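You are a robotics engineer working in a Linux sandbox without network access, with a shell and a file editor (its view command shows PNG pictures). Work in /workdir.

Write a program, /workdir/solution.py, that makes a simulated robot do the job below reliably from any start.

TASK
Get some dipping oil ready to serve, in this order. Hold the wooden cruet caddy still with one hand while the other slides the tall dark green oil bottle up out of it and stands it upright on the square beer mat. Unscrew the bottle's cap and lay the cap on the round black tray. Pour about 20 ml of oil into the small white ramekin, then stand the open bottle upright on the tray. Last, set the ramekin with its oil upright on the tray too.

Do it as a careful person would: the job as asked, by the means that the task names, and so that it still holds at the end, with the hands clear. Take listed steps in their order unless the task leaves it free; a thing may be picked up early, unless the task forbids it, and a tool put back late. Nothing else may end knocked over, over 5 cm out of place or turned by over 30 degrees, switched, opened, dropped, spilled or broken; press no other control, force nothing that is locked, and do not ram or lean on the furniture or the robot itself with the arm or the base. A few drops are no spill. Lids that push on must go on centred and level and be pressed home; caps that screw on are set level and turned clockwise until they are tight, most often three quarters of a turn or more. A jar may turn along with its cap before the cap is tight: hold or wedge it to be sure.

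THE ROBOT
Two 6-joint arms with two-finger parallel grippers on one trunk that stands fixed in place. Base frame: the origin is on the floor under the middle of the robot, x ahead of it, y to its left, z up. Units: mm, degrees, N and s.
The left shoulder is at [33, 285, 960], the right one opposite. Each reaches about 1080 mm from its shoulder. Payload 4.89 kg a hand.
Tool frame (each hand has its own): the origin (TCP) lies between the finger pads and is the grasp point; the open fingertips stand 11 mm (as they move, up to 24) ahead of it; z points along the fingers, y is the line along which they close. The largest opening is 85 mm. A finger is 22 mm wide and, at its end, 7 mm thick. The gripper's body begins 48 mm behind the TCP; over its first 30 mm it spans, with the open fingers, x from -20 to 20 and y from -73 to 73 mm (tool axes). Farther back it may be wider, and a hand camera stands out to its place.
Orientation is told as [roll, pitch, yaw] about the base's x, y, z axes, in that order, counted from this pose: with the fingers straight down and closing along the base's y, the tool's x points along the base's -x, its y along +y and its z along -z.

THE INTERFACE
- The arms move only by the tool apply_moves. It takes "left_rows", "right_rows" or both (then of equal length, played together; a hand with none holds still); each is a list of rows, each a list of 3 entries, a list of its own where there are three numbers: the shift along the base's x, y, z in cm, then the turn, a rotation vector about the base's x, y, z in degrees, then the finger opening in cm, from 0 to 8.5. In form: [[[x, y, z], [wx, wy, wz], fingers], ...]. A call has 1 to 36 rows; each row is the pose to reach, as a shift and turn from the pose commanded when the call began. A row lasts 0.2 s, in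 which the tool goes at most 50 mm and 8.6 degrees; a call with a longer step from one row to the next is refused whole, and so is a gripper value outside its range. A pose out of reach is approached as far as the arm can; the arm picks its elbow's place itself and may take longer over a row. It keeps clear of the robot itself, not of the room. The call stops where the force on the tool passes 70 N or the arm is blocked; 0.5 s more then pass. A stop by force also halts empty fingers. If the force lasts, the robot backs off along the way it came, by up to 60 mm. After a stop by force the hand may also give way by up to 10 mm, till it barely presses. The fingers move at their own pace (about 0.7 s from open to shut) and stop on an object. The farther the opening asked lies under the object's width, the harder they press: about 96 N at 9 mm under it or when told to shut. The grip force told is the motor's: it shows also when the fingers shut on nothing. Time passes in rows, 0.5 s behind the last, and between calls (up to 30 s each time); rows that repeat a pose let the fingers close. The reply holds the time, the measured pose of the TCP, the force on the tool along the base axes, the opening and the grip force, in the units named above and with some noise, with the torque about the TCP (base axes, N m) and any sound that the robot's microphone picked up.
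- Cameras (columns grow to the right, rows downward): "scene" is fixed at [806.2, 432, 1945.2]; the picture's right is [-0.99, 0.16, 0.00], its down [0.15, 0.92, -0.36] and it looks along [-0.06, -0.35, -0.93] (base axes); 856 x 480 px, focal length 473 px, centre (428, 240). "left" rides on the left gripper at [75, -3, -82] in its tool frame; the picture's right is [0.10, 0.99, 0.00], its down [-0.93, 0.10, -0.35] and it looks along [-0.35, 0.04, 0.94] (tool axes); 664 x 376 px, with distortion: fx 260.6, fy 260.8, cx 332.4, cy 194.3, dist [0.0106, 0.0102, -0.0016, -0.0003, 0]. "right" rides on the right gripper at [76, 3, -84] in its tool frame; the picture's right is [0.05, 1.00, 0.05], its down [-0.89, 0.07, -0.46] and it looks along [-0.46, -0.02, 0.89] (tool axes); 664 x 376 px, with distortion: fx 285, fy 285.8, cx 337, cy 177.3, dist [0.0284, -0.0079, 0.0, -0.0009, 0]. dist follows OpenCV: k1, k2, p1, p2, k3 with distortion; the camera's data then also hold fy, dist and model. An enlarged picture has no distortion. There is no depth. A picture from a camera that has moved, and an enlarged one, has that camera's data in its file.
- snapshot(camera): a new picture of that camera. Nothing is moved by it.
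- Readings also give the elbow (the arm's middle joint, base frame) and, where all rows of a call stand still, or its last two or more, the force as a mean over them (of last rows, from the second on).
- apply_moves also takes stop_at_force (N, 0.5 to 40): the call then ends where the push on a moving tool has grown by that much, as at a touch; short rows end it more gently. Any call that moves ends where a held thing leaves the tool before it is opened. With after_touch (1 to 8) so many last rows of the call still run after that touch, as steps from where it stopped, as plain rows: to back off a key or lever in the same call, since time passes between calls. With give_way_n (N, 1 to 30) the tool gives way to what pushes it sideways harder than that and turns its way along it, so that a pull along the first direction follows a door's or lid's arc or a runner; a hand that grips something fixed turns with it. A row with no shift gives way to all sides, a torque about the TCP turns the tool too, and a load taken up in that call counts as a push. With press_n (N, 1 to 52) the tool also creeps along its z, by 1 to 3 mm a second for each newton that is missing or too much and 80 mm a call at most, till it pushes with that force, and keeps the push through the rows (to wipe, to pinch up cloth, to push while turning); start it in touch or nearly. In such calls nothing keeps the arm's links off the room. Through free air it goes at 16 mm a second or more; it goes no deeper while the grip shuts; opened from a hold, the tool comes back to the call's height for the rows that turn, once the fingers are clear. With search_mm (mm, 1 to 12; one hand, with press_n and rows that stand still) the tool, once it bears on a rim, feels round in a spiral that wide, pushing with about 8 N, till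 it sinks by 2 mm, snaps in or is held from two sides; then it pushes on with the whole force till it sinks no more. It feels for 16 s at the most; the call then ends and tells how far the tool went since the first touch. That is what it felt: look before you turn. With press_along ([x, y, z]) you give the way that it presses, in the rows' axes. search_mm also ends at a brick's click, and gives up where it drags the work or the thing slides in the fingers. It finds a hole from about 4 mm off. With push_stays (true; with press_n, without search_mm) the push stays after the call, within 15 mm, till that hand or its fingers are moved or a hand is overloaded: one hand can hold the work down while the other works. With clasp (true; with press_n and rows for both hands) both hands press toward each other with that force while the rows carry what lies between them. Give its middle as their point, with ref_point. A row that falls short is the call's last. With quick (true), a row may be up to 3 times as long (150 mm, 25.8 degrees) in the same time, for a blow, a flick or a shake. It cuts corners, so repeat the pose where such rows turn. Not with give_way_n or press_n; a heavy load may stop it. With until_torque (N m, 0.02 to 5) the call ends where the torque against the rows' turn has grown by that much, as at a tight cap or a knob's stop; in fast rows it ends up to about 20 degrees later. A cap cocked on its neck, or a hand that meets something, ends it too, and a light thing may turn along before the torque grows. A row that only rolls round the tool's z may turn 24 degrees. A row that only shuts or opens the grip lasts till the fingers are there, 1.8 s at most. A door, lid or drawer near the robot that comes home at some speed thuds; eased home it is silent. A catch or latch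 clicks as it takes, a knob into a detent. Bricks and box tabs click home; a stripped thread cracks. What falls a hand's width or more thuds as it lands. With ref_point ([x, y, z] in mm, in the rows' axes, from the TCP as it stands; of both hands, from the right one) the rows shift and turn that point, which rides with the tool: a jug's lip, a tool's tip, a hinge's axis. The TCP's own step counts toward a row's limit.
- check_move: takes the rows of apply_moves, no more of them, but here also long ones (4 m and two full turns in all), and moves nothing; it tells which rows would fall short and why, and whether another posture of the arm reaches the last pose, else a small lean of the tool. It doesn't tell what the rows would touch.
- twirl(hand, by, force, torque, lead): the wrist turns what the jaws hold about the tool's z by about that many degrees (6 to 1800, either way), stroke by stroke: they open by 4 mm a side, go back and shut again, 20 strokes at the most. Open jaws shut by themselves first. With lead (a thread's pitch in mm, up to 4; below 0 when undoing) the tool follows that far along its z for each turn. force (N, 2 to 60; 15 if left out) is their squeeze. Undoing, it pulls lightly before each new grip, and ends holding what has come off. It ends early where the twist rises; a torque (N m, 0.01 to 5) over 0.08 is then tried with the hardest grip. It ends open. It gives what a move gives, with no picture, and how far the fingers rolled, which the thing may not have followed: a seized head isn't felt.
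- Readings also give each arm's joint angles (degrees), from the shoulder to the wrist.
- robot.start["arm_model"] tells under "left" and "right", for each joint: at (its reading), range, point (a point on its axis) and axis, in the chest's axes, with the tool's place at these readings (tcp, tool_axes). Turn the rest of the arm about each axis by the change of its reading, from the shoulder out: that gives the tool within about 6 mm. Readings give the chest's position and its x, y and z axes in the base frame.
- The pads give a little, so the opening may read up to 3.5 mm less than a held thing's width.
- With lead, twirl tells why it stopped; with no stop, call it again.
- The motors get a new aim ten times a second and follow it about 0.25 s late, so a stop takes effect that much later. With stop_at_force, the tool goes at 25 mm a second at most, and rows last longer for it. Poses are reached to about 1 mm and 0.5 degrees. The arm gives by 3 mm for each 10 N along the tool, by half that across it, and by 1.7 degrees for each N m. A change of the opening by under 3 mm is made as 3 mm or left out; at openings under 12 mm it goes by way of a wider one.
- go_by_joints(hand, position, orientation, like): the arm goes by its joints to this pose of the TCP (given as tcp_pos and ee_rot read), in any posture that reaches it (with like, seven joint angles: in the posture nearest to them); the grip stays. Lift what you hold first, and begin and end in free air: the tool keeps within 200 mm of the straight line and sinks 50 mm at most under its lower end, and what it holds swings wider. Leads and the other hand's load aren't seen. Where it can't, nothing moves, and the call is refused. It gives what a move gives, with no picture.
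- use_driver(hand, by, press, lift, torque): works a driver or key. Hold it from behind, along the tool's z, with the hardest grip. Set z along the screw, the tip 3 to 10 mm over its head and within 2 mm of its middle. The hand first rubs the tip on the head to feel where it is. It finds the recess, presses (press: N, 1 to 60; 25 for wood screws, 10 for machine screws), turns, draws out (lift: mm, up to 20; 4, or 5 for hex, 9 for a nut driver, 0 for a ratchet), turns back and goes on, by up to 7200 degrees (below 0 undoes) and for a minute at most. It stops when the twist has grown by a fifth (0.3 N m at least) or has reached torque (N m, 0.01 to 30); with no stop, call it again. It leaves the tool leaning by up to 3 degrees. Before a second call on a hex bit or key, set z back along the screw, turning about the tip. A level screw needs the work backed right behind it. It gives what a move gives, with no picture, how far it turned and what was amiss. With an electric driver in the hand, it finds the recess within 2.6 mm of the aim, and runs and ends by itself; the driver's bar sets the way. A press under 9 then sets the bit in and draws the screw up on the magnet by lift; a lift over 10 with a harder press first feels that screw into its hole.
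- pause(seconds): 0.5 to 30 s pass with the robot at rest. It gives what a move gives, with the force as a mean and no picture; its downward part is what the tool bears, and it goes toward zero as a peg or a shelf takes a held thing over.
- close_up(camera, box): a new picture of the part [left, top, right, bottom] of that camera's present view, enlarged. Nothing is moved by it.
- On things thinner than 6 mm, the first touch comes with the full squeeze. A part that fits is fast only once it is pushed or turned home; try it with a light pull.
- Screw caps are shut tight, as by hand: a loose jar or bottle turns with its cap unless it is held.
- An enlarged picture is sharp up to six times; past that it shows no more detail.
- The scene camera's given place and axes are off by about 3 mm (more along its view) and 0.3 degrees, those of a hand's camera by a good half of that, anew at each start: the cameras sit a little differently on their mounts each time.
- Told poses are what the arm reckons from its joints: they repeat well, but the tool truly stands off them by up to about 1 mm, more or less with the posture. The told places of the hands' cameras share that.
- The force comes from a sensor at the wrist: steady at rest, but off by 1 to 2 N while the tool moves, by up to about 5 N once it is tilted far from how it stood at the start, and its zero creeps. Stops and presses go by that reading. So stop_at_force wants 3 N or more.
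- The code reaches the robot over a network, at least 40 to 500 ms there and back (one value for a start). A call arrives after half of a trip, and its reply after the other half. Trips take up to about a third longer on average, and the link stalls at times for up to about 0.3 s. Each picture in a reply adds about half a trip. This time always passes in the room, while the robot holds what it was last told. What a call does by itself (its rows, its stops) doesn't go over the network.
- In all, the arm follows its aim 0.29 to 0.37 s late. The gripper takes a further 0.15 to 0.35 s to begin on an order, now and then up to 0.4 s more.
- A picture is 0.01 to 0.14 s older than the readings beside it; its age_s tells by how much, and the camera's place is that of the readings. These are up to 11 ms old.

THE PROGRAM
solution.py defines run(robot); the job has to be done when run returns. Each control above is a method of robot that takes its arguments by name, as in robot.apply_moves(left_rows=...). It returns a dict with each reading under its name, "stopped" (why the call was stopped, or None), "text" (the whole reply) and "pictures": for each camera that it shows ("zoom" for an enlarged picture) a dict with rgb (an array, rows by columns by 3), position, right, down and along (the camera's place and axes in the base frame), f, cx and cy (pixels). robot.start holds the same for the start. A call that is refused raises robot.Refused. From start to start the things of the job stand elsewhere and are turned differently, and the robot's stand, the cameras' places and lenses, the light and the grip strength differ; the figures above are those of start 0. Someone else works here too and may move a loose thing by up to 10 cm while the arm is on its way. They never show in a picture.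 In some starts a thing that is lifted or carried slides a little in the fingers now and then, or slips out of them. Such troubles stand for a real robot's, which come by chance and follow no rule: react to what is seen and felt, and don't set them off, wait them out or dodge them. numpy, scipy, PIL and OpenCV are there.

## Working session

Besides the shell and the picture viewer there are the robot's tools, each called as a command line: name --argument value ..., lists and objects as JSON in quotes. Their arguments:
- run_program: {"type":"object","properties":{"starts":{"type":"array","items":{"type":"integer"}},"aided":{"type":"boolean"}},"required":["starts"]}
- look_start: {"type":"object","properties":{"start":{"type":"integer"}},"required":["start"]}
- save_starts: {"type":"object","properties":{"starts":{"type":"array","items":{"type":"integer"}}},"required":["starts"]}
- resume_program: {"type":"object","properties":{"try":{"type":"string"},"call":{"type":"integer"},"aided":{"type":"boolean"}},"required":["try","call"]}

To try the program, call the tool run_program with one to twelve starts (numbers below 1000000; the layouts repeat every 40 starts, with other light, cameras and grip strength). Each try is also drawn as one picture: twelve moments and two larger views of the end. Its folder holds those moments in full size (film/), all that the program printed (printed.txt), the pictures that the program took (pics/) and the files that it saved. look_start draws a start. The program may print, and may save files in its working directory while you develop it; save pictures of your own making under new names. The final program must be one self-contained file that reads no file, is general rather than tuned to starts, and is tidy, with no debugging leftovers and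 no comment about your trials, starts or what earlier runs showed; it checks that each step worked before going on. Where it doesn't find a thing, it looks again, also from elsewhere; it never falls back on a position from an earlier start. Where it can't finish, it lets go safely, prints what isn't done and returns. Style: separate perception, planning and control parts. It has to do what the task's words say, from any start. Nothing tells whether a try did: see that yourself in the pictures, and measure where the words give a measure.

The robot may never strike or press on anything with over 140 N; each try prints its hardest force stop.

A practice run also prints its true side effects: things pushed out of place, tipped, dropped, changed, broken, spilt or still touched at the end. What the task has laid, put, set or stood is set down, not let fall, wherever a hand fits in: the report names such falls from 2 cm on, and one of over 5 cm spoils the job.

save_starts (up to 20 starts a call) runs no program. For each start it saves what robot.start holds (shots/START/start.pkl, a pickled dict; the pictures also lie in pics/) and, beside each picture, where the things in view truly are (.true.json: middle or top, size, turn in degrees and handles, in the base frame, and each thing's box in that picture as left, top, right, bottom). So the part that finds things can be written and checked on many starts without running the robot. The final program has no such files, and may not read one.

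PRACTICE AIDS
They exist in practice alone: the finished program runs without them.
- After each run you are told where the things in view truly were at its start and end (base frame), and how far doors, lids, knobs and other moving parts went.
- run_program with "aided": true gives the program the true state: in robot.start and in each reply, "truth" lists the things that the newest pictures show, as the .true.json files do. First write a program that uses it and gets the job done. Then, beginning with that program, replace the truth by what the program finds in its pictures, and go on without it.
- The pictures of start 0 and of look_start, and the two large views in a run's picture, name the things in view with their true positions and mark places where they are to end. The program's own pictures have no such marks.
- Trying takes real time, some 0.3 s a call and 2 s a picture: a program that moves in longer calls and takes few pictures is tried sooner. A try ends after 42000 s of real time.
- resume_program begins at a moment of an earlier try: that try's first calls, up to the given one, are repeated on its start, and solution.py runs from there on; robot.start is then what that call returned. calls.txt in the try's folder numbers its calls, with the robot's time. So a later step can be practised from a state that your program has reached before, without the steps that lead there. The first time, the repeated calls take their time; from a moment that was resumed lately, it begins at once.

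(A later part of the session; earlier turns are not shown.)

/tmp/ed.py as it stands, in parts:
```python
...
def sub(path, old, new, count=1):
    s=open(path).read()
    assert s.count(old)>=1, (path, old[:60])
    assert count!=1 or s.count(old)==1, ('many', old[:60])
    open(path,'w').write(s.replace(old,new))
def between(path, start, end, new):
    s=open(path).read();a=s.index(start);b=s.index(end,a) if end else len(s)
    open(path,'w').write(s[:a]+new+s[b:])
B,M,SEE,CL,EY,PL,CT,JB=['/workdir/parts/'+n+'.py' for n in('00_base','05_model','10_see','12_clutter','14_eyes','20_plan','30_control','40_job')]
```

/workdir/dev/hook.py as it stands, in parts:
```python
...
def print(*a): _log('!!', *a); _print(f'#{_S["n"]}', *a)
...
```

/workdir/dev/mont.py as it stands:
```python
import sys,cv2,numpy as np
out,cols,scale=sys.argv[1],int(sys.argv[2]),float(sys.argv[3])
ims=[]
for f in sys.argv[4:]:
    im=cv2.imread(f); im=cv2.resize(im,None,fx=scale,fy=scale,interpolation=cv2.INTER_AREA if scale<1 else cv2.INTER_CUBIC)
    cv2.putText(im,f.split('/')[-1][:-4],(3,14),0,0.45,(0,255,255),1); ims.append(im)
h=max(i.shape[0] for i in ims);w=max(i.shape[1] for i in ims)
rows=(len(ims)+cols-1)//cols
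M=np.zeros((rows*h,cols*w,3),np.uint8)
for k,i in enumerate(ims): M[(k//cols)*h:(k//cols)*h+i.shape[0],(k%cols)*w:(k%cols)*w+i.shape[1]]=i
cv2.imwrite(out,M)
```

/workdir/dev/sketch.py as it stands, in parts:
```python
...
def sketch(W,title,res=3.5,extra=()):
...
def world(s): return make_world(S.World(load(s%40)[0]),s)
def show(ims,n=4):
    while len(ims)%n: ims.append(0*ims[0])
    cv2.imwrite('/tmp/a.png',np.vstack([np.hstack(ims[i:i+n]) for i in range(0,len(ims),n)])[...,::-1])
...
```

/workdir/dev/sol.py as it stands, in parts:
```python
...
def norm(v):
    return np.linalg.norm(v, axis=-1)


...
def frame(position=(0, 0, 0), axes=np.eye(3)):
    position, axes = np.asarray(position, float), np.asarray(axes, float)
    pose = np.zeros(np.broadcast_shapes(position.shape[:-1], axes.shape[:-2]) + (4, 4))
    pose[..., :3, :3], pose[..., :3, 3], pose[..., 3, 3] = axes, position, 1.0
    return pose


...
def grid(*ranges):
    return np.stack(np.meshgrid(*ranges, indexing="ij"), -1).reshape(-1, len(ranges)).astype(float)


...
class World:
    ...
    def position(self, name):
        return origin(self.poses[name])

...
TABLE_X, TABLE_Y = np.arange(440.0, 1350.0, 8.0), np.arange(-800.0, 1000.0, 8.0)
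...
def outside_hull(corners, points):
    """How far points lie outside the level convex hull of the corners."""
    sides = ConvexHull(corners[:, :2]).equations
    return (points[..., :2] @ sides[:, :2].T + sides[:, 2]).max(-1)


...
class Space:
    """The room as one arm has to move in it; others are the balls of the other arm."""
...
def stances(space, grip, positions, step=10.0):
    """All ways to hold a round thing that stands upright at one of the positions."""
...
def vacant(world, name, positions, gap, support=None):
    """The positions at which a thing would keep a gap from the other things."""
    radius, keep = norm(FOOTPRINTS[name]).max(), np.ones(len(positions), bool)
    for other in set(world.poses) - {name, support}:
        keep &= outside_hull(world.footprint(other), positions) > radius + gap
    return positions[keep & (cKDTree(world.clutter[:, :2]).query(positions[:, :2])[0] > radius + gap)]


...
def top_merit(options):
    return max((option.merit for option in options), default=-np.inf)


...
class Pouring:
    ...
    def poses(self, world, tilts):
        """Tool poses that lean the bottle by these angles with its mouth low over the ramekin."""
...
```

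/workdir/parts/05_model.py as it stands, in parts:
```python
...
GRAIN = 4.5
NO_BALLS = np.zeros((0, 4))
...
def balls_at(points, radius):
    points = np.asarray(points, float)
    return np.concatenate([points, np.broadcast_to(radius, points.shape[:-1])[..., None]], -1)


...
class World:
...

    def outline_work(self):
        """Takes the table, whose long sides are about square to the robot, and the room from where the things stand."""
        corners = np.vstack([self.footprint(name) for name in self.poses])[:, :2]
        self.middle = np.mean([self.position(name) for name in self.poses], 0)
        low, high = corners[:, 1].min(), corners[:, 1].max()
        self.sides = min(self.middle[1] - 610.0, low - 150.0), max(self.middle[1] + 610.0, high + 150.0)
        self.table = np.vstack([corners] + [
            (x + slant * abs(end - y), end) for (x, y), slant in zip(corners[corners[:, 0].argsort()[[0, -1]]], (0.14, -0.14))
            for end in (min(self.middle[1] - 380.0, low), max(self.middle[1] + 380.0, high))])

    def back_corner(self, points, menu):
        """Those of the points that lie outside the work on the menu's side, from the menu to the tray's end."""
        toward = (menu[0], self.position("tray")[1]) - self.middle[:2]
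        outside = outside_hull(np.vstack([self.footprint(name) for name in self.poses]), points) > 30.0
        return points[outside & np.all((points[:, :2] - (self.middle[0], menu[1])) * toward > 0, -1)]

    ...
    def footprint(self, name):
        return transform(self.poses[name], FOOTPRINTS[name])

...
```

```bash
cd /workdir && cat parts/14_eyes.py parts/12_clutter.py; cat dev/hook.py; cat dev/build.sh; cat dev/mockall.sh
```

```text
ANYWHERE = np.diag([200.0, 200.0, 2.5]) ** 2     # the doubt about a thing of which only the height is known


def fuse(sightings):
    """The pose that best agrees with the sightings, turned like the first, and the doubt that is left."""
    weights = np.linalg.inv([sighting.doubt for sighting in sightings])
    doubt = np.linalg.inv(weights.sum(0))
    position = doubt @ sum(weight @ origin(sighting.pose) for weight, sighting in zip(weights, sightings))
    return frame(position, sightings[0].pose[:3, :3]), doubt


def agreeing(sightings):
    """The strongest group of sightings that agree within their doubts, the best one first."""
    def agree(a, b):
        gap = origin(a.pose) - origin(b.pose)
        return gap @ np.linalg.solve(a.doubt + b.doubt, gap) < 3.2 ** 2

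    groups = [[other for other in ranked(sightings) if agree(one, other)] for one in sightings if one.camera]
    return max(groups, key=lambda group: sum(sighting.merit for sighting in group), default=[])


class Eyes:
    """Takes the pictures and keeps the world's poses up to date."""

    def __init__(self, robot, world):
        self.robot, self.world = robot, world
        self.lenses = {camera: View(camera, picture) for camera, picture in robot.start["pictures"].items()}
        self.scene_error = np.zeros(3)
        self.doubts = {}
        self.old_specks = None      # what looked like a loose cap from the outset

    def corrected(self, view):
        if view.camera == "scene":
            view.pose = frame(-self.scene_error) @ view.pose
        return view

    def lens(self, camera):
        """A camera as it stands now, without a new picture."""
        view = copy(self.lenses[camera])
        if camera in HANDS:
            view.pose = self.world.tools[camera] @ self.world.arms[camera].mount
        return self.corrected(view)

    def snapshot(self, camera):
        return self.corrected(View(camera, self.robot.snapshot(camera=camera)["pictures"][camera]))

    def close_up(self, camera, points, margin):
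        lens = self.lens(camera)
        uv = lens.project(points)[0]
        margin = margin * lens.pixels_per_mm(points.mean(0))
        low = np.clip(uv.min(0) - margin, 0, lens.size - 24)
        high = np.clip(uv.max(0) + margin, low + 23, lens.size - 1)
        if np.any(high - low > 0.85 * lens.size):
            return self.snapshot(camera)
        reply = self.robot.close_up(camera=camera, box=[int(edge) for edge in (*low, *high)])
        return self.corrected(View(camera, reply["pictures"]["zoom"]))

    def screens(self, *without):
        """Balls of all that may hide a thing."""
        arms = [self.world.arm_balls(hand) + (0, 0, 0, 2.0) for hand in HANDS]
        return np.vstack(arms + [self.world.thing_balls(without) + (0, 0, 0, 1.0)])

    def look(self, camera, name, outline, pose, margin):
        view = self.close_up(camera, transform(pose, outline.points), margin)
        return Look(view, outline, pose, self.screens(*self.world.parts(name)))

    def outline(self, name):
        if name == "bottle":
            return bottle_outline(self.world.capped, 110.0 if self.world.bottle_in_caddy() else 0.0)
        return OUTLINES[name]

    def cameras_on(self, name, least=IN_VIEW):
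        """The cameras that should have a thing in view, the best one first."""
        outline, pose, worth = self.outline(name), self.world.poses[name], {}
        screens, middle = self.screens(*self.world.parts(name)), transform(pose, outline.middle[None])[0]
        for camera in HANDS if name == "bottle" else (*HANDS, "scene"):
            lens = self.lens(camera)
            points, _, _, shows = outline.seen(lens, pose)
            share = np.sum(shows & lens.shows(points, lens.nearness(screens))) / max(shows.sum(), 1)
            grazing = name in ("mat", "tray", "ramekin") and unit(lens.eye - middle)[2] < 0.22
            if share > least and lens.project(middle)[1] > 60.0 and not grazing:
                worth[camera] = share ** 2 / (600.0 + norm(lens.eye - middle))
        return sorted(worth, key=worth.get, reverse=True)

    def sighting(self, name, camera, reach):
        """A thing as a camera sees it, where it was or else up to reach from there; None if it does not."""
        pose = self.world.poses[name]
        look = self.look(camera, name, self.outline(name), pose, reach + 15.0)
        poses, freedom = variants(name, pose)
        found = look.sight(pose[None], 16.0, freedom + "z")
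        if found.merit < 0.5:
            elsewhere = look.sight(poses, reach, freedom + "z")
            if elsewhere.merit > found.merit + 0.1:
                found = elsewhere
        if name == "cap" and self.world.cap_tumbled and not found.convincing:
            found = lying_cap(self.close_up(camera, transform(pose, CAP_RADIUS * EZ[None]), 45.0), origin(pose))
        return found if found.convincing else None

    def locate(self, name, reach=115.0, wanted=2):
        """Looks for a thing near where it was; returns the sightings that placed it."""
        before = self.world.poses[name]
        memory = Sighting(before, self.doubts.get(name, ANYWHERE) + 2.0 ** 2 * np.eye(3))
        sightings, group, seen = [memory], [], []
        for camera in self.cameras_on(name):
            if len(seen) < wanted:
                sightings += filter(None, [self.sighting(name, camera, reach)])
                group = agreeing(sightings)
                seen = [sighting for sighting in group if sighting.camera]
        if sum(sighting.merit for sighting in group) < 0.4:
            return []
        pose, self.doubts[name] = fuse(seen + [memory if len(group) > len(seen) else Sighting(before, ANYWHERE)])
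        if name == "caddy" and pose[:3, 0] @ before[:3, 0] < 0:
            pose = pose @ turn(EZ, 180.0)
        self.world.set_pose(name, pose)
        return seen

    def bottle_slide(self, hand):
        """The pose to which the bottle has slid in a hand's fingers, or None if it has stayed put."""
        pivot = origin(self.world.held[hand][1])[2] * EZ
        outline, pose = self.outline("bottle").about(pivot), self.world.poses["bottle"] @ frame(pivot)
        looks = [self.look(camera, "bottle", outline, pose, 50.0) for camera in self.cameras_on("bottle", 0.15)]
        amounts, gain = fit_slide(looks, pose) if looks else (np.zeros(3), 0.0)
        slid, ends = nudge(pose, "xzY", amounts), np.array([0 * EZ, BOTTLE_HEIGHT * EZ]) - pivot
        if gain > 16.0 and norm(transform(slid, ends) - transform(pose, ends)).max() > 7.0:
            return slid @ frame(-pivot)
        return None

    def scan(self, view, name):
        """Places anywhere on the table where a picture may show a thing, the likeliest first."""
        middle = np.array([TABLE_X.mean(), TABLE_Y.mean(), self.world.table_z])
        poses, freedom = variants(name, frame(middle))
        if name == "tray":
            poses, freedom = np.array([nudge(poses[0], "w", [size]) for size in spread(14.0, 2.0)]), "xyw"
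        outline, screens = OUTLINES[name], self.screens(*self.world.poses)
        places = search([Look(view, outline, poses[0], screens)], poses, TABLE_REACH, 6)
        fits = [Look(view, outline, pose, screens).refine(pose, freedom) for pose in places]
        others = [self.world.footprint(other) for other in self.world.poses if other != name]
        return [fit.pose for fit in ranked(fits) if all(outside_hull(other, origin(fit.pose)) > 0 for other in others)]

    def discover(self, name, views):
        """Searches whole pictures for a thing and confirms it in close-ups; returns those sightings."""
        for view in views:
            for pose in self.scan(view, name):
                self.world.poses[name], self.doubts[name] = pose, np.diag([200.0, 200.0, 10.0]) ** 2
                group = self.locate(name, 30.0, 3)
                if sum(sighting.merit for sighting in group) > 0.55:
                    return group
        self.world.poses.pop(name, None)
        return []

    def discover_bottle(self):
        """Finds the bottle in the caddy, and turns the caddy's frame so that the bottle stands at -x."""
        world = self.world
        world.poses["bottle"], self.doubts["bottle"] = frame(world.position("caddy") + CADDY_FLOOR * EZ), ANYWHERE
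        if not (self.locate("bottle", 60.0) and world.bottle_in_caddy()):
            del world.poses["bottle"]
            return False
        if (world.position("bottle") - world.position("caddy")) @ world.poses["caddy"][:3, 0] > 0:
            world.poses["caddy"] = world.poses["caddy"] @ turn(EZ, 180.0)
        return True

    def discover_cap(self, camera):
        """Searches a whole picture for a speck that was not there at first, and confirms it as the cap in close-ups."""
        world, before, view = self.world, self.world.poses["cap"], self.snapshot(camera)
        feet = grid(TABLE_X, TABLE_Y, [world.table_z])
        free = [outside_hull(world.footprint(name), feet) > 12.0 for name in ("caddy", "ramekin", "mat")]
        free += [outside_hull(world.table, feet) < 150.0, self.old_specks.query(feet)[0] > 20.0,
                 view.shows(feet + CAP_RADIUS * EZ, view.nearness(self.screens("cap")))]
        contrast = speck_contrast(view, feet) * np.all(free, 0)
        world.cap_tumbled = True
        for _ in range(3):
            if contrast.max() > 0.4:
                foot = feet[contrast.argmax()]
                world.poses["cap"], self.doubts["cap"] = frame((*foot[:2], world.ground(foot))), ANYWHERE
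                if sum(sighting.merit for sighting in self.locate("cap", 20.0)) > 0.33:
                    return True
                contrast[norm(feet - foot) < 3 * CAP_RADIUS] = 0.0
        world.poses["cap"] = before
        return False

    def level(self, groups):
        """Stands the things on the table, and takes the scene camera's error from their first sightings."""
        world, errors = self.world, []
        for name, group in groups.items():
            on_table = Sighting(frame((*world.position(name)[:2], world.table_z)), ANYWHERE * np.diag([1, 1, 0.1]))
            world.poses[name], self.doubts[name] = fuse(group + [on_table])
            errors += [origin(one.pose) - world.position(name) for one in group
                       if one.camera == "scene" and len(group) > 1 and name != "tray"]
        self.scene_error = np.median(errors, 0) if errors else np.zeros(3)

    def discover_clutter(self, views):
        """Finds what else stands on the table: the menu, and low things along the side that it stands on."""
        world, views = self.world, [self.corrected(view) for view in views]
        cells = grid(TABLE_X, TABLE_Y, [world.table_z])
        self.old_specks = cKDTree(cells[speck_contrast(views[0], cells) > 0.3])
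        menu = find_menu(views, world.table_z, self.screens())
        if menu is not None:
            menu_balls = placed(menu, SOLIDS["menu"])
            cells = world.back_corner(cells, origin(menu))
            cells = cells[~looks_bare(views[0], cells, np.vstack([self.screens(), menu_balls + (0, 0, 0, 3.0)]))]
            columns = cells + np.arange(CLUTTER_HEIGHT, 0.0, -20.0)[:, None, None] * EZ
            world.clutter = np.vstack([menu_balls, *balls_at(columns, GRAIN)])


class OilGauge:
    """Reads the oil in the ramekin from how high it stands on the wall that faces a hand's camera."""

    FLOOR, FLOOR_RADIUS, FLARE = 8.0, 36.8, 0.09
    FILM = 2.0      # depth of a puddle that does not yet cover the floor
    HEIGHTS = np.arange(3.0, 36.0, 0.2)

    def __init__(self, eyes, camera):
        self.eyes, self.camera, self.pose = eyes, camera, eyes.world.poses["ramekin"]
        self.framed = transform(self.pose, OUTLINES["ramekin"].points)

    def look(self):
        """A new look at the ramekin, which has to be still in its place."""
        view = self.eyes.close_up(self.camera, self.framed, 12.0)
        look = Look(view, OUTLINES["ramekin"], self.pose, self.eyes.screens("ramekin") + (0, 0, 0, 4.0))
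        found = look.refine(self.pose, "xyz")
        if found.match < 0.75 or norm(np.cross(origin(found.pose - self.pose), view.pose[:3, 2])) > 8.0:
            raise Failure("the ramekin is not where it was")
        self.pose = found.pose
        return look

    def colours(self, look, points):
        """Log colours at points inside the ramekin, masked where something hides them."""
        view, eye = look.view, look.view.eye - origin(self.pose)
        at_rim = points + (eye - points) * ((RAMEKIN_HEIGHT - points[..., 2:]) / (eye[2] - points[..., 2:]))
        uv = view.project(points + origin(self.pose))[0]
        hidden = (norm(at_rim[..., :2]) > 38.5) | ~view.shows(points + origin(self.pose), look.nearness)
        return [np.ma.array(channel, mask=hidden) for channel in np.moveaxis(sample(view.log_colour(blur=0.8), uv), -1, 0)]

    def volume(self, level):
        depth = level - self.FLOOR
        return np.pi * (self.FLOOR_RADIUS + self.FLARE * depth / 2) ** 2 * depth / 1000.0

    def read(self):
        """Millilitres in the ramekin: the level is the sharp edge at which the wall's yellow ends."""
        look = self.look()
        radii = self.FLOOR_RADIUS + self.FLARE * (self.HEIGHTS - self.FLOOR)
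        around = heading(azimuth(origin(self.pose) - look.view.eye) + np.arange(-45.0, 45.0, 0.5))
        _, green, blue = self.colours(look, radii[:, None, None] * around + self.HEIGHTS[:, None, None] * EZ)
        white = np.ma.median((green - blue)[self.HEIGHTS > 22.0])
        yellow = (np.ma.median(green - blue, 1) - white).filled(0.0)
        level = self.HEIGHTS[np.argmin(yellow > max(0.12, 0.35 * yellow[:10].mean()))]
        if level > self.FLOOR + 1.0:
            level = step_position(self.HEIGHTS, np.gradient(blue, axis=0).mean(1).filled(0.0), level)

        floor = grid(spread(36.0, 1.5), spread(36.0, 1.5), [self.FLOOR])
        _, green, blue = self.colours(look, floor[norm(floor[:, :2]) < self.FLOOR_RADIUS - 3.0])
        wet = np.sum((green - blue).filled(0.0) > white + 0.18) / max(green.count(), 1)
        return max(wet * self.volume(self.FLOOR + self.FILM), self.volume(level))


def step_position(places, slope, near):
    """The middle of the steepest rise near a place."""
    slope = np.convolve(slope, np.hanning(11), "same") * (np.abs(places - near) < 2.5)
    top = np.maximum(slope - 0.6 * slope.max(), 0)
    return places @ top / top.sum() if top.any() else near


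TABLE_X, TABLE_Y = np.arange(440.0, 1350.0, 8.0), np.arange(-800.0, 1000.0, 8.0)
TABLE_REACH = np.ptp(TABLE_X) / 2, np.ptp(TABLE_Y) / 2


def outside_hull(corners, points):
    """How far points lie outside the level convex hull of the corners."""
    sides = ConvexHull(corners[:, :2]).equations
    return (points[..., :2] @ sides[:, :2].T + sides[:, 2]).max(-1)


def speck_contrast(view, feet):
    """How much a patch of the cap's size, at each of these places, differs from an even ground around it."""
    colour = view.log_colour(blur=max(0.7, view.pixels_per_mm(feet.mean(0))))
    inner, outer = (sample(colour, view.project(feet[:, None] + circle)[0])
                    for circle in (np.vstack([ring(3.0, 20.0, 4)[0], ring(9.0, 20.0, 10)[0]]), ring(32.0, 20.0, 16)[0]))
    ground = np.median(outer, 1, keepdims=True)
    return norm(np.maximum(inner - ground, 0.4 * (ground - inner))).mean(1) - np.percentile(norm(outer - ground), 75, 1)


def lying_cap(view, foot):
    """The sighting, near a place, of the cap on its side: a patch of fine ribs that run along its axis."""
    steps = spread(36.0, 0.25)
    feet = foot + grid(steps, steps, [0.0])
    patch = sample(view.log_colour(blur=0.7)[..., 1], view.project(feet + 18.0 * EZ)[0]).reshape(len(steps), -1)
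    along_x, along_y = np.gradient(patch - cv2.GaussianBlur(patch, (0, 0), 4.0))
    ribs = np.dstack([along_y ** 2 - along_x ** 2, -2 * along_x * along_y])     # their direction, at twice the angle
    ribs /= norm(ribs)[..., None] + 0.012 ** 2
    ribs = cv2.GaussianBlur(ribs, (0, 0), 24.0, borderType=cv2.BORDER_CONSTANT).reshape(-1, 2)
    middle, sight = norm(ribs).argmax(), view.eye - foot
    doubt = (2.0 + 7.0 * norm(sight[:2]) / sight[2]) ** 2 * np.eye(3)
    return Sighting(upright(feet[middle], azimuth(ribs[middle]) / 2), doubt, norm(ribs[middle]), 1.0, view.camera, 0.17)


def find_menu(views, table_z, balls):
    """The pose of the standing menu that best fits all the views, or None; the balls may hide parts of it."""
    outline, middle = OUTLINES["menu"], frame((TABLE_X.mean(), TABLE_Y.mean(), table_z))
    poses = np.array([nudge(middle, "Zwt", (yaw, size, size)) for yaw, size in product(range(0, 180, 6), (-6, 0, 6))])
    fits = [(30.0, None)]
    for pose in search([Look(view, outline, middle, balls) for view in views], poses, TABLE_REACH, 5):
        looks = [Look(view, outline, pose, balls) for view in views]
        for _ in range(4):
            merit, amounts = settle(looks, pose, "xyZwt", (10.0, 10.0, 5.0, 3.0, 3.0))
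            pose = nudge(pose, "xyZwt", amounts)
            fits.append((merit, pose))
    return max(fits, key=lambda fit: fit[0])[1]


def looks_bare(view, feet, balls):
    """Which of these places on the table a view shows with no sharp edge near them."""
    sharp = cv2.morphologyEx(view.log_colour(blur=0.7), cv2.MORPH_GRADIENT, np.ones((3, 3)))[..., 1] > 0.3
    near = cv2.dilate(np.uint8(sharp), cv2.getStructuringElement(cv2.MORPH_ELLIPSE, (7, 7)))
    return view.shows(feet, view.nearness(balls)) & (sample(near, view.project(feet)[0]) < 0.5)


# ---------------- DEV HOOK (not part of the final program)
import pickle, traceback
np.set_printoptions(linewidth=250, precision=1, suppress=True)
_N = {'caddy': 'cruet caddy', 'mat': 'beer mat', 'tray': 'round tray', 'ramekin': 'ramekin', 'bottle': 'tall oil bottle', 'cap': 'lid'}
_T, _S = {}, {'n': 0}
_print = print
def _log(*a):
    with open('log.txt', 'a') as f: _print(*a, file=f)
def print(*a): _log('!!', *a); _print(f'#{_S["n"]}', *a)
def _mid(W, n): return transform(W.poses[n], np.array([[0, 0, {'bottle': 156.5, 'cap': 11, 'ramekin': 23, 'caddy': 192, 'tray': 11.5, 'mat': .8}[n]]]))[0]
def _err(W, n): return (_mid(W, n) - _T[_N[n]]['centre']) if _N[n] in _T and n in W.poses else ''
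class _Spy:
    def __init__(s, r): s.r, s.start, s.Refused = r, r.start, r.Refused
    def __getattr__(s, k):
        def f(**a):
            r = getattr(s.r, k)(**a); _S['n'] += 1; W = _S['job'].world
            for o in r.get('truth') or []:
                p = _T.get(o['name']); _T[o['name']] = o
                n = next((n for n in _N if _N[n] == o['name']), None)
                if p and 'centre' in p and not any(W.holder(q) for q in W.parts(n)) and (norm(np.subtract(p['centre'], o['centre'])) > 9 or abs(p.get('tilt', 0) - o.get('tilt', 0)) > 4):
                    print('MOVED', o['name'], np.array(p['centre']), 'by', np.subtract(o['centre'], p['centre']), 'tilt', o.get('tilt'))
            return r
        return f
def _wrap(cls, name):
    def deco(g):
        f = getattr(cls, name); setattr(cls, name, lambda *a, **k: g(f, *a, **k))
    return deco
@_wrap(Job, '__init__')
def _(f, self, robot): _S['job'] = self; f(self, robot)
@_wrap(Hands, 'call')
def _(f, self, control, **a):
    h = a.get('hand') or ('left' if 'left_rows' in a else 'right'); n = self.world.held.get(h, [None])[0]
    try: return f(self, control, **a)
    finally:
        r = self.reply; W = self.world
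        extra = {k: v for k, v in r.items() if not k.startswith(('left_', 'right_', 'chest', 'time', 'text', 'truth', 'pict', 'stopped', 'left joints', 'right joints'))}
        e = _err(W, n) if n else ''
        _log(_S['n'], r['time_s'], h[0], [q.name for q in traceback.extract_stack() if q.name not in ('_', '<lambda>', 'play', 'follow', 'trace')][-1], len(a.get(h + '_rows', [])), np.array(r[h + '_tcp_pos']), 'F', np.array(r[h + '_force']), 'M', r[h + '_moment'], 'w', r[h + '_grip_width'], (r['stopped'] or '')[:110], extra or '',
              f'{n} off {e @ W.poses[n][:3, :3]} tilt {angle_between(W.poses[n][:3, 2], EZ):.1f}/{_T.get(_N[n], {}).get("tilt")}' if len(e) else '')
@_wrap(Eyes, 'sighting')
def _(f, self, name, camera, *a, **k):
    r = f(self, name, camera, *a, **k); _S.setdefault('s', []).append(f'{camera[0]}#{_S["n"]}:' + (f'{r.match:.2f}/{r.in_sight:.2f}' if r else 'NONE')); return r
@_wrap(Eyes, 'locate')
def _(f, self, name, *a, **k):
    r = f(self, name, *a, **k); _log('  see', name, *_S.pop('s', []), len(r), self.world.position(name), 'err', _err(self.world, name), 'sd', np.sqrt(np.diag(self.doubts.get(name, ANYWHERE)))); return r
@_wrap(Eyes, 'look')
def _(f, self, camera, name, *a):
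    r = f(self, camera, name, *a)
    if 'b' in _S: _S['b'].append((_S['n'], vars(r.view), self.screens(*self.world.parts(name))))
    return r
_fit_slide = fit_slide
def fit_slide(*a):
    r = _S['fit'] = _fit_slide(*a); return r
@_wrap(Eyes, 'bottle_slide')
def _(f, self, hand, *a):
    W = self.world; _S['b'] = []; r = f(self, hand, *a); b = _S.pop('b'); T = _T.get(_N['bottle']); Lid = _T.get('lid'); a, m = _S.pop('fit', (None, 0))
    _log('  slide', hand[0], *[f'{w["camera"][0]}#{n}' for n, w, _ in b], a, f'{m:.2f}', 'SLID' if r is not None else '')
    if r is not None: print('slid', a, round(m))
    if _KEEP and m > 11: pickle.dump(dict(hand=hand, views=b, pose=W.poses['bottle'], grip=W.held[hand][1], capped=W.capped, lowest=110.0 * W.bottle_in_caddy(), truth=T, lid=Lid), open(f'slide{_S["n"]:03d}.pkl', 'wb'))
    return r
_KEEP = True
@_wrap(Dosing, 'note')
def _(f, self, oil):
    _log(f'  dash {self.tilt:.2f} x{self.rows} -> {oil:.1f}'); f(self, oil)
@_wrap(OilGauge, 'read')
def _(f, self):
    r = f(self); _log(f'  oil #{_S["n"]} {r:.1f}'); return r
@_wrap(Job, 'survey')
def _(f, self):
    f(self); W = self.world; _log('table', W.table_z, 'scene err', self.eyes.scene_error, 'clutter', len(W.clutter), 'tray', 350 * norm(W.poses['tray'][:3, 0]), _T.get('round tray', {}).get('size'), *[f'{n} {_err(W, n)}' for n in W.poses]); np.save('clutter.npy', W.clutter)
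    if _SURVEY_ONLY: raise StopIteration
@_wrap(Job, 'attempt')
def _(f, self, what, *a, **k):
    _log('==', what); return f(self, what, *a, **k)
_run = run
_SURVEY_ONLY = False
def run(robot):
    try: _run(_Spy(robot))
    except StopIteration: pass
cd /workdir; cat parts/*.py > dev/sol.py
if [ "$1" = final ]; then cp dev/sol.py solution.py; else cat dev/sol.py dev/hook.py $@ > solution.py; fi
# sh dev/mockall.sh layouts... : runs the mock on two cores, prints troubles; full output in /tmp/m.txt
cd /workdir; export OMP_NUM_THREADS=1 OPENBLAS_NUM_THREADS=1
echo "$@" | xargs -n 2 -P 2 python dev/mock.py > /tmp/m1.txt 2>&1
cat /tmp/m1.txt | tr '\n' '~' | sed 's/ *~ *!!/ !!/g' | tr '~' '\n' | sort -n > /tmp/m.txt
grep '!!' /tmp/m.txt | sed -E 's/!!Not done.*/FAIL/; s/Trying to [^:]*://g; s/no way was found to/NOWAY/g; s/ sim[0-9]*//; s/\([0-9]+\)//g; s/ the / /g; s/(SLIDE[^ ]* )\1/\1/g; s/(!![^!]*)\1+/\1/g' | cut -c1-300; echo "$(grep -c '!!' /tmp/m.txt) troubled, $(grep -c 'Not done\|File ' /tmp/m.txt) failed of $(wc -l < /tmp/m.txt)"
```

```bash
cd /workdir && sh dev/build.sh && cat dev/mock.py && (timeout 570 sh dev/mockall.sh $(seq 0 39))
```

```text
"""Kinematic mock of the whole job on saved layouts: python dev/mock.py [-p seed] starts"""
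import sys,time,traceback;sys.path.insert(0,'/workdir/dev')
from common import *
import sol as S
from scipy.spatial.transform import Rotation as Rot
class Robot:
    class Refused(Exception):pass
    def __init__(s,d):
        s.start=d;s.P={h:S.tool_pose(d,h) for h in S.HANDS};s.w={h:85. for h in S.HANDS};s.t=0;s.block={h:0 for h in S.HANDS};s.minclear=99;s.maxz=0
    def reply(s):
        r={'stopped':None,'time_s':s.t,'text':''}
        for h in S.HANDS:
            r[h+'_tcp_pos']=S.origin(s.P[h]);r[h+'_ee_rot']=Rot.from_matrix((s.P[h]@S.FINGERS_DOWN)[:3,:3]).as_euler('xyz',degrees=True);r[h+'_grip_width']=s.w[h];r[h+'_force']=[0,0,0];r[h+'_moment']=[0,0,0]
        return r
    def apply_moves(s,left_rows=None,right_rows=None,**k):
        h='left' if left_rows else 'right';rows=left_rows or right_rows;P0=s.P[h];assert len(rows)<=36
        for d,w,g in rows:
            P=S.frame(S.origin(P0)+10*np.array(d),Rot.from_rotvec(w,degrees=True).as_matrix()@P0[:3,:3]);tb=S.turn_between(s.P[h],P)
            assert S.norm(S.origin(P)-S.origin(s.P[h]))<50 and (S.norm(tb)<8.6 or abs(tb@P[:3,2])>.999*S.norm(tb) and S.norm(tb)<24),(d,w,tb)
            s.P[h]=P;s.w[h]=max(g*10,s.block[h])
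        s.t+=.2*len(rows)+.8
        return s.reply()
    def pause(s,seconds): s.t+=seconds;return s.reply()
    def twirl(s,hand,**k):
        s.P[hand]=s.P[hand]@S.turn(S.EZ,-150);s.w[hand]=s.block[hand]=27.3;s.t+=20;return dict(s.reply(),stopped='it has come off its thread and is still held')
ORD=[s for s in range(40) if s not in(9,24)]
def layout(s):
    """0..39 saved; 1000+ random ordinary; 5000+ random, seen from the table's other side"""
    def saved(b):
        T=load(b)[1];P={n:tpose(S,T[NAMES[n]]) for n in NAMES}
        for n in('bottle','ramekin','tray'): P[n]=S.frame(S.origin(P[n]))
        P['tray']=S.nudge(P['tray'],'w',[T['round tray']['size'][0]/3.5-100]);P['menu']=np.load(f'/workdir/dev/cache/menu{b%40}.npy');return P
    four=('mat','tray','ramekin','caddy');mid=lambda P:np.mean([S.origin(P[n]) for n in four],0)
    def low(P):
        m=mid(P);c=S.grid(np.arange(900,1400,8.),np.arange(-300,1300,8.),[P['caddy'][2,3]]);x=(P['menu'][0,3]+1140)/2;y=(m[1]+P['menu'][1,3]-160)/2
        return c[np.any([S.norm((c[:,:2]-(x+a,y+b))/r)<1 for a,b,r in((20,500,(90,90)),(-70,640,(50,90)),(160,370,45),(90,290,30),(190,230,35))],0)]
    if s<1000:
        P=saved(s)
        if s%40 in(9,24): P.pop('menu');return P,np.load(f'/workdir/dev/cache/clutter{s%40}.npy')
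        L=low(P)
    else:
        rng=np.random.default_rng(s)
        while True:
            B,O=saved(rng.choice(ORD)),saved(rng.choice(ORD));P=dict(B);L=low(B)
            for n in four+('menu',): P[n]=S.frame((*rng.normal(0,(25,45) if n in('tray','menu') else (55,70)),0))@B[n]
            P['caddy']=P['caddy']@S.turn(S.EZ,rng.uniform(0,360));P['menu']=P['menu']@S.turn(S.EZ,rng.normal(0,15));P['bottle']=S.frame(S.origin(P['caddy']@S.inverse(O['caddy'])@O['bottle']))
            F={n:S.transform(P[n],S.FOOTPRINTS[n]) for n in four};E={n:S.resample(np.vstack([f,f[:1]]),6)[0] for n,f in F.items()};E['menu']=S.transform(P['menu'],S.resample(S.menu_corners(),6)[0]);E['low']=L
            if min(S.outside_hull(F[a],E[b]).min() for a in F for b in E if a!=b)<10: continue
            if not all(lo<P[n][0,3]<hi for n,lo,hi in(('caddy',760,1040),('mat',680,1115),('ramekin',595,985),('tray',660,925))): continue
            if min(f[:,0].min() for f in F.values())<min(S.transform(B[n],S.FOOTPRINTS[n])[:,0].min() for n in four)-30 or min(P['mat'][1,3],P['ramekin'][1,3])<-420 or P['tray'][1,3]>790: continue
            if s>=5000:
                R=S.upright((1775+rng.uniform(-20,20),mid(P)[1]+rng.normal(120,70),0),180);P={n:R@p for n,p in P.items()};L=S.transform(R,L)
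                for n in('bottle','ramekin','tray'): P[n]=P[n]@S.turn(S.EZ,180)
            if all(min(S.norm(P[n][:2,3]-(60,y)) for y in(-420,420))<1066 for n in('mat','ramekin','bottle')): break
    return P,np.vstack([S.placed(P.pop('menu'),S.SOLIDS['menu']),*S.balls_at(L+np.arange(S.CLUTTER_HEIGHT,0,-20.)[:,None,None]*S.EZ,S.GRAIN)])
def make_world(W,s):
    P,W.clutter=layout(s);b=P.pop('bottle');W.poses=P;W.table_z=P['caddy'][2,3];W.outline_work();P['bottle']=b;return W
def go(s,seed=None,verbose=False):
    d,T=load(s%40);R=Robot(d);log=LOG[0]=[];rng=np.random.default_rng(s+(seed or 0))
    def survey(job):
        JOB[0]=job;make_world(job.world,s)
        for h in S.HANDS: job.stand_back(h)
    def locate(e,n,*a):
        if not e.world.holder(n): e.world.poses[n]=S.frame((*rng.normal(0,1.,2),0))@e.world.poses[n]
        return [1]
    S.Job.survey=survey;S.Eyes.locate=locate
    S.Eyes.bottle_slide=lambda *a:None
    class G:
        def __init__(s,e,c,*a): s.v=0;s.e=e;W=e.world;r=S.origin(W.tools[c]@W.arms[c].mount)-W.position('ramekin');log.append(f'watch({S.norm(r):.0f},{90-S.angle_between(r,S.EZ):.0f},{S.wrap(S.azimuth(r)-S.azimuth(W.position("bottle")-W.position("ramekin"))):.0f})')
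        def read(s):
            if S.angle_between(s.e.world.poses['bottle'][:3,2],S.EZ)>83 or s.v: s.v+=3
            return s.v
    S.OilGauge=G
    def close_on(self,hand): grip=self.grips[hand];R.block[hand]=grip.width;orig['close_on'](self,hand);log.append(f'{hand[0].upper()}+{grip.thing[:3]}({self.world.arms[hand].leeway(self.world.arms[hand].posture(R.P[hand])[0]):.0f})')
    def lower(self,hand,drop): self.trace(hand,[S.slide(S.EZ,-drop)@R.P[hand]]);log.append(f'{hand[0].upper()}-({self.world.arms[hand].leeway(self.world.arms[hand].posture(R.P[hand])[0]):.0f})');return 0.
    def release(self,hand): R.block[hand]=0;orig['release'](self,hand)
    def best(o,w):
        b=orig['best'](o,w)
        if w.startswith('draw'): log.append(f'm{b.merit:.0f} lean{S.angle_between((b.path[-1]@S.inverse(b.grip.pose))[:3,2],S.EZ):.0f}')
        if w.startswith('slide'): c=b.path[[0,-1]]@S.inverse(b.grip.pose);log.append(f'SLIDE({S.norm(S.origin(c[1]-c[0])):.0f},{S.turn_between(*c)[2]:.0f})')
        return b
    S.Hands.close=close_on;S.Hands.lower=lower;S.Hands.release=release;S.best=best
    S.print=lambda *a:log.append('\n     !!'+' '.join(a)) if not a[0].startswith('Done') else None
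    t=time.time()
    try: S.run(R)
    except Exception: log.append('!!'+' | '.join(traceback.format_exc().splitlines()[-4:]))
    print(f'{s:2d} cpu{time.time()-t:.0f} sim{R.t:.0f}',' '.join(log),flush=True)
np.set_printoptions(linewidth=250,precision=0,suppress=True)
_route=S.Router.find
def route(r):
    t=time.time();self=r.space
    try:
        w=_route(r);z=S.origin(np.array(w))[:,2]
        if self.hand in self.world.held and z.max()-max(z[0],z[-1])>60: LOG[0].append(f'HIGH{z.max()-max(z[0],z[-1]):.0f}{self.world.held[self.hand][0][0]}')
        return w
    finally:
        if time.time()-t>3 and '-v' in sys.argv:
            e=r.ends;print('   slow route %.1f'%(time.time()-t),self.hand,self.world.held.get(self.hand,[0])[0],S.origin(e).ravel(),S.azimuth(e[:,:3,2]),self.arm.posture(e)[0].ravel(),r.end_room,S.origin(self.world.tools[S.OTHER[self.hand]]),self.world.position('bottle'))
S.Router.find=route;LOG=[0];JOB=[0]
orig={'close_on':S.Hands.close,'release':S.Hands.release,'best':S.best}
if __name__=='__main__':
    a=[x for x in sys.argv[1:] if x!='-v'];seed=None
    if a[0]=='-p': seed=int(a[1]);a=a[2:]
    S.ATTEMPTS=3
    for s in map(int,a): go(s,seed)
 9 cpu20 R+cad m46 lean0 L+bot L- L+bot R- L- !! NOWAY move ramekin L+bot L- !! NOWAY move ramekin FAIL
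24 cpu32 SLIDE(0,30) L+cad R+cad m46 lean0 L+bot L- SLIDE(0,-30) L+cad L+bot R- watch(585,41,111) L- R+bot HIGH317b R- !! NOWAY move ramekin FAIL
2 troubled, 2 failed of 40
```

```bash
cd /workdir && cat dev/sketch.py && python dev/sketch.py 9 24 && python dev/mont.py /tmp/b.png 2 1 shots/9/pics/000_scene.png shots/24/pics/000_scene.png; ls shots/9
```

```text
"""top-down sketches of mock layouts -> /tmp/a.png"""
import sys;sys.path.insert(0,'/workdir/dev')
from mock import *
def sketch(W,title,res=3.5,extra=()):
    im=np.full((int(950/res),int(1600/res),3),40,np.uint8);px=lambda p:np.int32(np.stack([(950-p[...,1])/res,(1350-p[...,0])/res],-1))
    for x,y,z,_ in W.clutter: cv2.circle(im,tuple(px(np.array([x,y]))),1,(255,255,255) if z>W.table_z+200 else (0,120,0),-1) if z>W.table_z+160 else 0
    h=S.ConvexHull(W.table[:,:2]);cv2.polylines(im,[px(W.table[h.vertices])],True,(90,90,90))
    for a in W.arms.values():
        for r in(900,1090): cv2.circle(im,tuple(px(a.base)),int(r/res),(60,60,120))
    for n,c in(('tray',(160,160,160)),('mat',(255,255,0)),('ramekin',(255,255,255)),('caddy',(255,140,0)),('bottle',(0,255,0))): cv2.polylines(im,[px(W.footprint(n))],True,c)
    cv2.polylines(im,[px(S.transform(W.poses['caddy'],S.handle_curve()))],False,(255,140,0),2)
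    for p,c in extra:
        for q in p: cv2.circle(im,tuple(px(q)),2,c,-1)
    cv2.putText(im,str(title),(3,14),0,.5,(255,255,255));return im
def world(s): return make_world(S.World(load(s%40)[0]),s)
def show(ims,n=4):
    while len(ims)%n: ims.append(0*ims[0])
    cv2.imwrite('/tmp/a.png',np.vstack([np.hstack(ims[i:i+n]) for i in range(0,len(ims),n)])[...,::-1])
if __name__=='__main__': show([sketch(world(int(s)),s) for s in sys.argv[1:]])
pics
start.pkl
```

View /tmp/a.png

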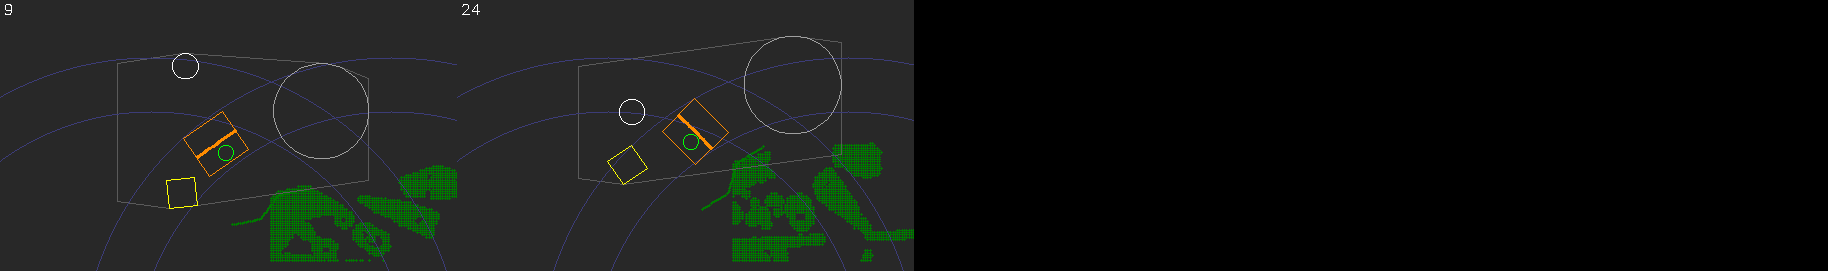

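View /tmp/b.png

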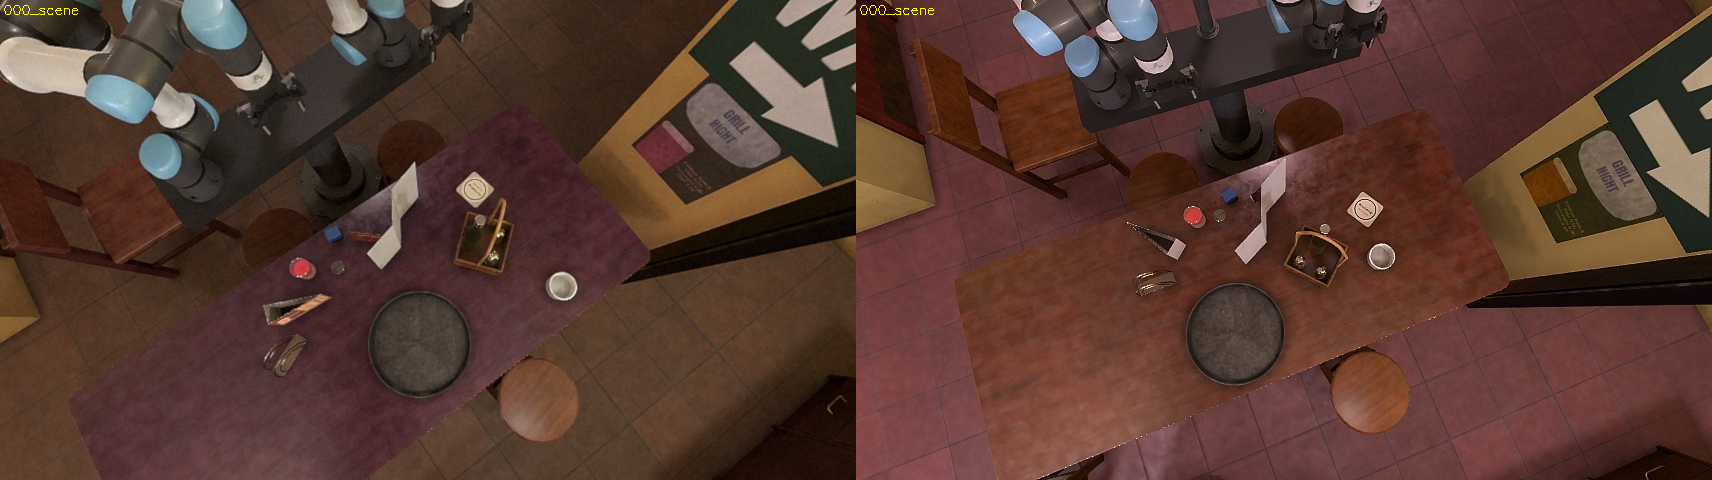

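```bash
cd /workdir && cat > dev/t24.py <<'E'
import sys;sys.path.insert(0,'/workdir/dev')
from sketch import *
ims=[]
for s in map(int,sys.argv[1:]):
    W=world(s);W.poses['bottle']=S.frame(W.position('tray')+(60,-80,5))
    pos=S.grid(S.TABLE_X[::2],S.TABLE_Y[::2],[W.table_z]);pos=pos[S.outside_hull(W.table,pos)<-45];pos=S.vacant(W,'ramekin',pos,8.,'mat')
    M={}
    for h in S.HANDS:
        sp=S.Space(W,h,['ramekin'],S.NO_BALLS)
        M[h]=np.array([S.top_merit(t for g in S.RIM_GRIPS for t in S.stances(sp,g,p,10.)) if S.norm((p-W.arms[h].base)[:2])<1100 else -np.inf for p in pos])
    L,R=np.isfinite(M['left']),np.isfinite(M['right'])
    print(s,len(pos),L.sum(),R.sum(),(L&R).sum());print(np.c_[pos[:,:2],M['left'],M['right']][L&R][:20].T)
    ims.append(sketch(W,s,2.,extra=[(pos[L&~R],(255,0,0)),(pos[R&~L],(0,120,255)),(pos[L&R],(255,255,255))]))
show(ims,2)
E
time python dev/t24.py 9 24
```

```text
9 515 476 83 81
[[680. 680. 680. 680. 680. 696. 696. 712. 712. 712. 712. 728. 728. 728. 728. 728. 728. 728. 728. 728.]
 [320. 352. 368. 384. 416. 128. 384.  32.  48.  64.  80.   0.  16.  32.  48.  64.  80.  96. 112. 128.]
 [ 44.  44.  44.  44.  44.  44.  44.  41.  42.  43.  44.  34.  41.  41.  43.  43.  44.  43.  41.  37.]
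 [ 20.  30.  15.  30.  15.  30.   6.  36.  34.  30.  33.  29.  33.  33.  32.  24.  22.  26.  31.  31.]]
24 432 357 3 1
[[760.]
 [304.]
 [ 44.]
 [ 12.]]
real	1m0.361s
user	1m0.102s
sys	0m0.072s
```

View /tmp/a.png

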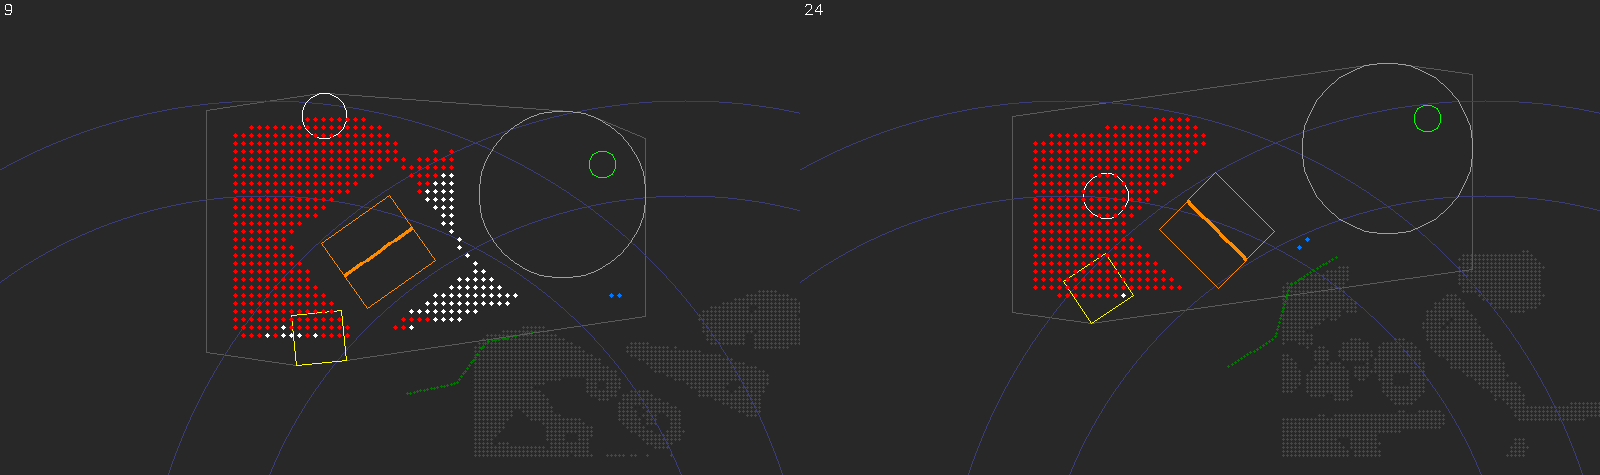

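```bash
cd /workdir && cat dev/ed.py && python - <<'E'
import sys;sys.path.insert(0,'dev')
from ed import *
between(M,'    def outline_work(self):','    def back_corner(','''    def outline_work(self, more=NO_BALLS):
        """Takes the room and the table, whose long sides are about square to the robot, from what stands there."""
        corners = np.vstack([self.footprint(name) for name in self.poses])[:, :2]
        self.middle = np.mean([self.position(name) for name in self.poses], 0)
        low, high = corners[:, 1].min(), corners[:, 1].max()
        self.sides = min(self.middle[1] - 610.0, low - 150.0), max(self.middle[1] + 610.0, high + 150.0)
        ends = min(self.middle[1] - 380.0, low), max(self.middle[1] + 380.0, high)
        corners = np.vstack([corners, more[:, :2]])
        edges = zip(corners[corners[:, 0].argsort()[[0, -1]]], (0.14, -0.14))
        self.table = np.vstack([corners, *((x + slant * abs(end - y), end) for (x, y), slant in edges for end in ends)])

''')
sub(EY,'''            world.clutter = np.vstack([menu_balls, *balls_at(columns, GRAIN)])
''','''            world.clutter = np.vstack([menu_balls, *balls_at(columns, GRAIN)])
            world.outline_work(menu_balls)
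''')
sub('dev/mock.py',"W.outline_work();P","W.outline_work(W.clutter[W.clutter[:,2]>W.table_z+200]);P")
E
sh dev/build.sh; grep -n "def back_corner" -B3 -A3 parts/05_model.py; python dev/t24.py 24
```

```text
import re
def sub(path, old, new, count=1):
    s=open(path).read()
    assert s.count(old)>=1, (path, old[:60])
    assert count!=1 or s.count(old)==1, ('many', old[:60])
    open(path,'w').write(s.replace(old,new))
def between(path, start, end, new):
    s=open(path).read();a=s.index(start);b=s.index(end,a) if end else len(s)
    open(path,'w').write(s[:a]+new+s[b:])
B,M,SEE,CL,EY,PL,CT,JB=['/workdir/parts/'+n+'.py' for n in('00_base','05_model','10_see','12_clutter','14_eyes','20_plan','30_control','40_job')]
147-        edges = zip(corners[corners[:, 0].argsort()[[0, -1]]], (0.14, -0.14))
148-        self.table = np.vstack([corners, *((x + slant * abs(end - y), end) for (x, y), slant in edges for end in ends)])
149-
150:    def back_corner(self, points, menu):
151-        """Those of the points that lie outside the work on the menu's side, from the menu to the tray's end."""
152-        toward = (menu[0], self.position("tray")[1]) - self.middle[:2]
153-        outside = outside_hull(np.vstack([self.footprint(name) for name in self.poses]), points) > 30.0
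24 573 465 84 49
[[680. 680. 680. 680. 680. 680. 680. 696. 696. 696. 696. 696. 696. 696. 696. 696. 696. 696. 696. 712.]
 [112. 128. 144. 160. 176. 192. 208. 144. 160. 176. 192. 208. 224. 240. 256. 272. 288. 304. 320. 192.]
 [ 41.  42.  44.  44.  44.  44.  44.  44.  44.  44.  44.  44.  44.  44.  44.  44.  44.  44.  44.  44.]
 [ 24.  24.  27.  29.  36.  35.  37.  19.  18.  33.  29.  34.  35.  38.  38.  39.  40.  39.  40.  23.]]
```

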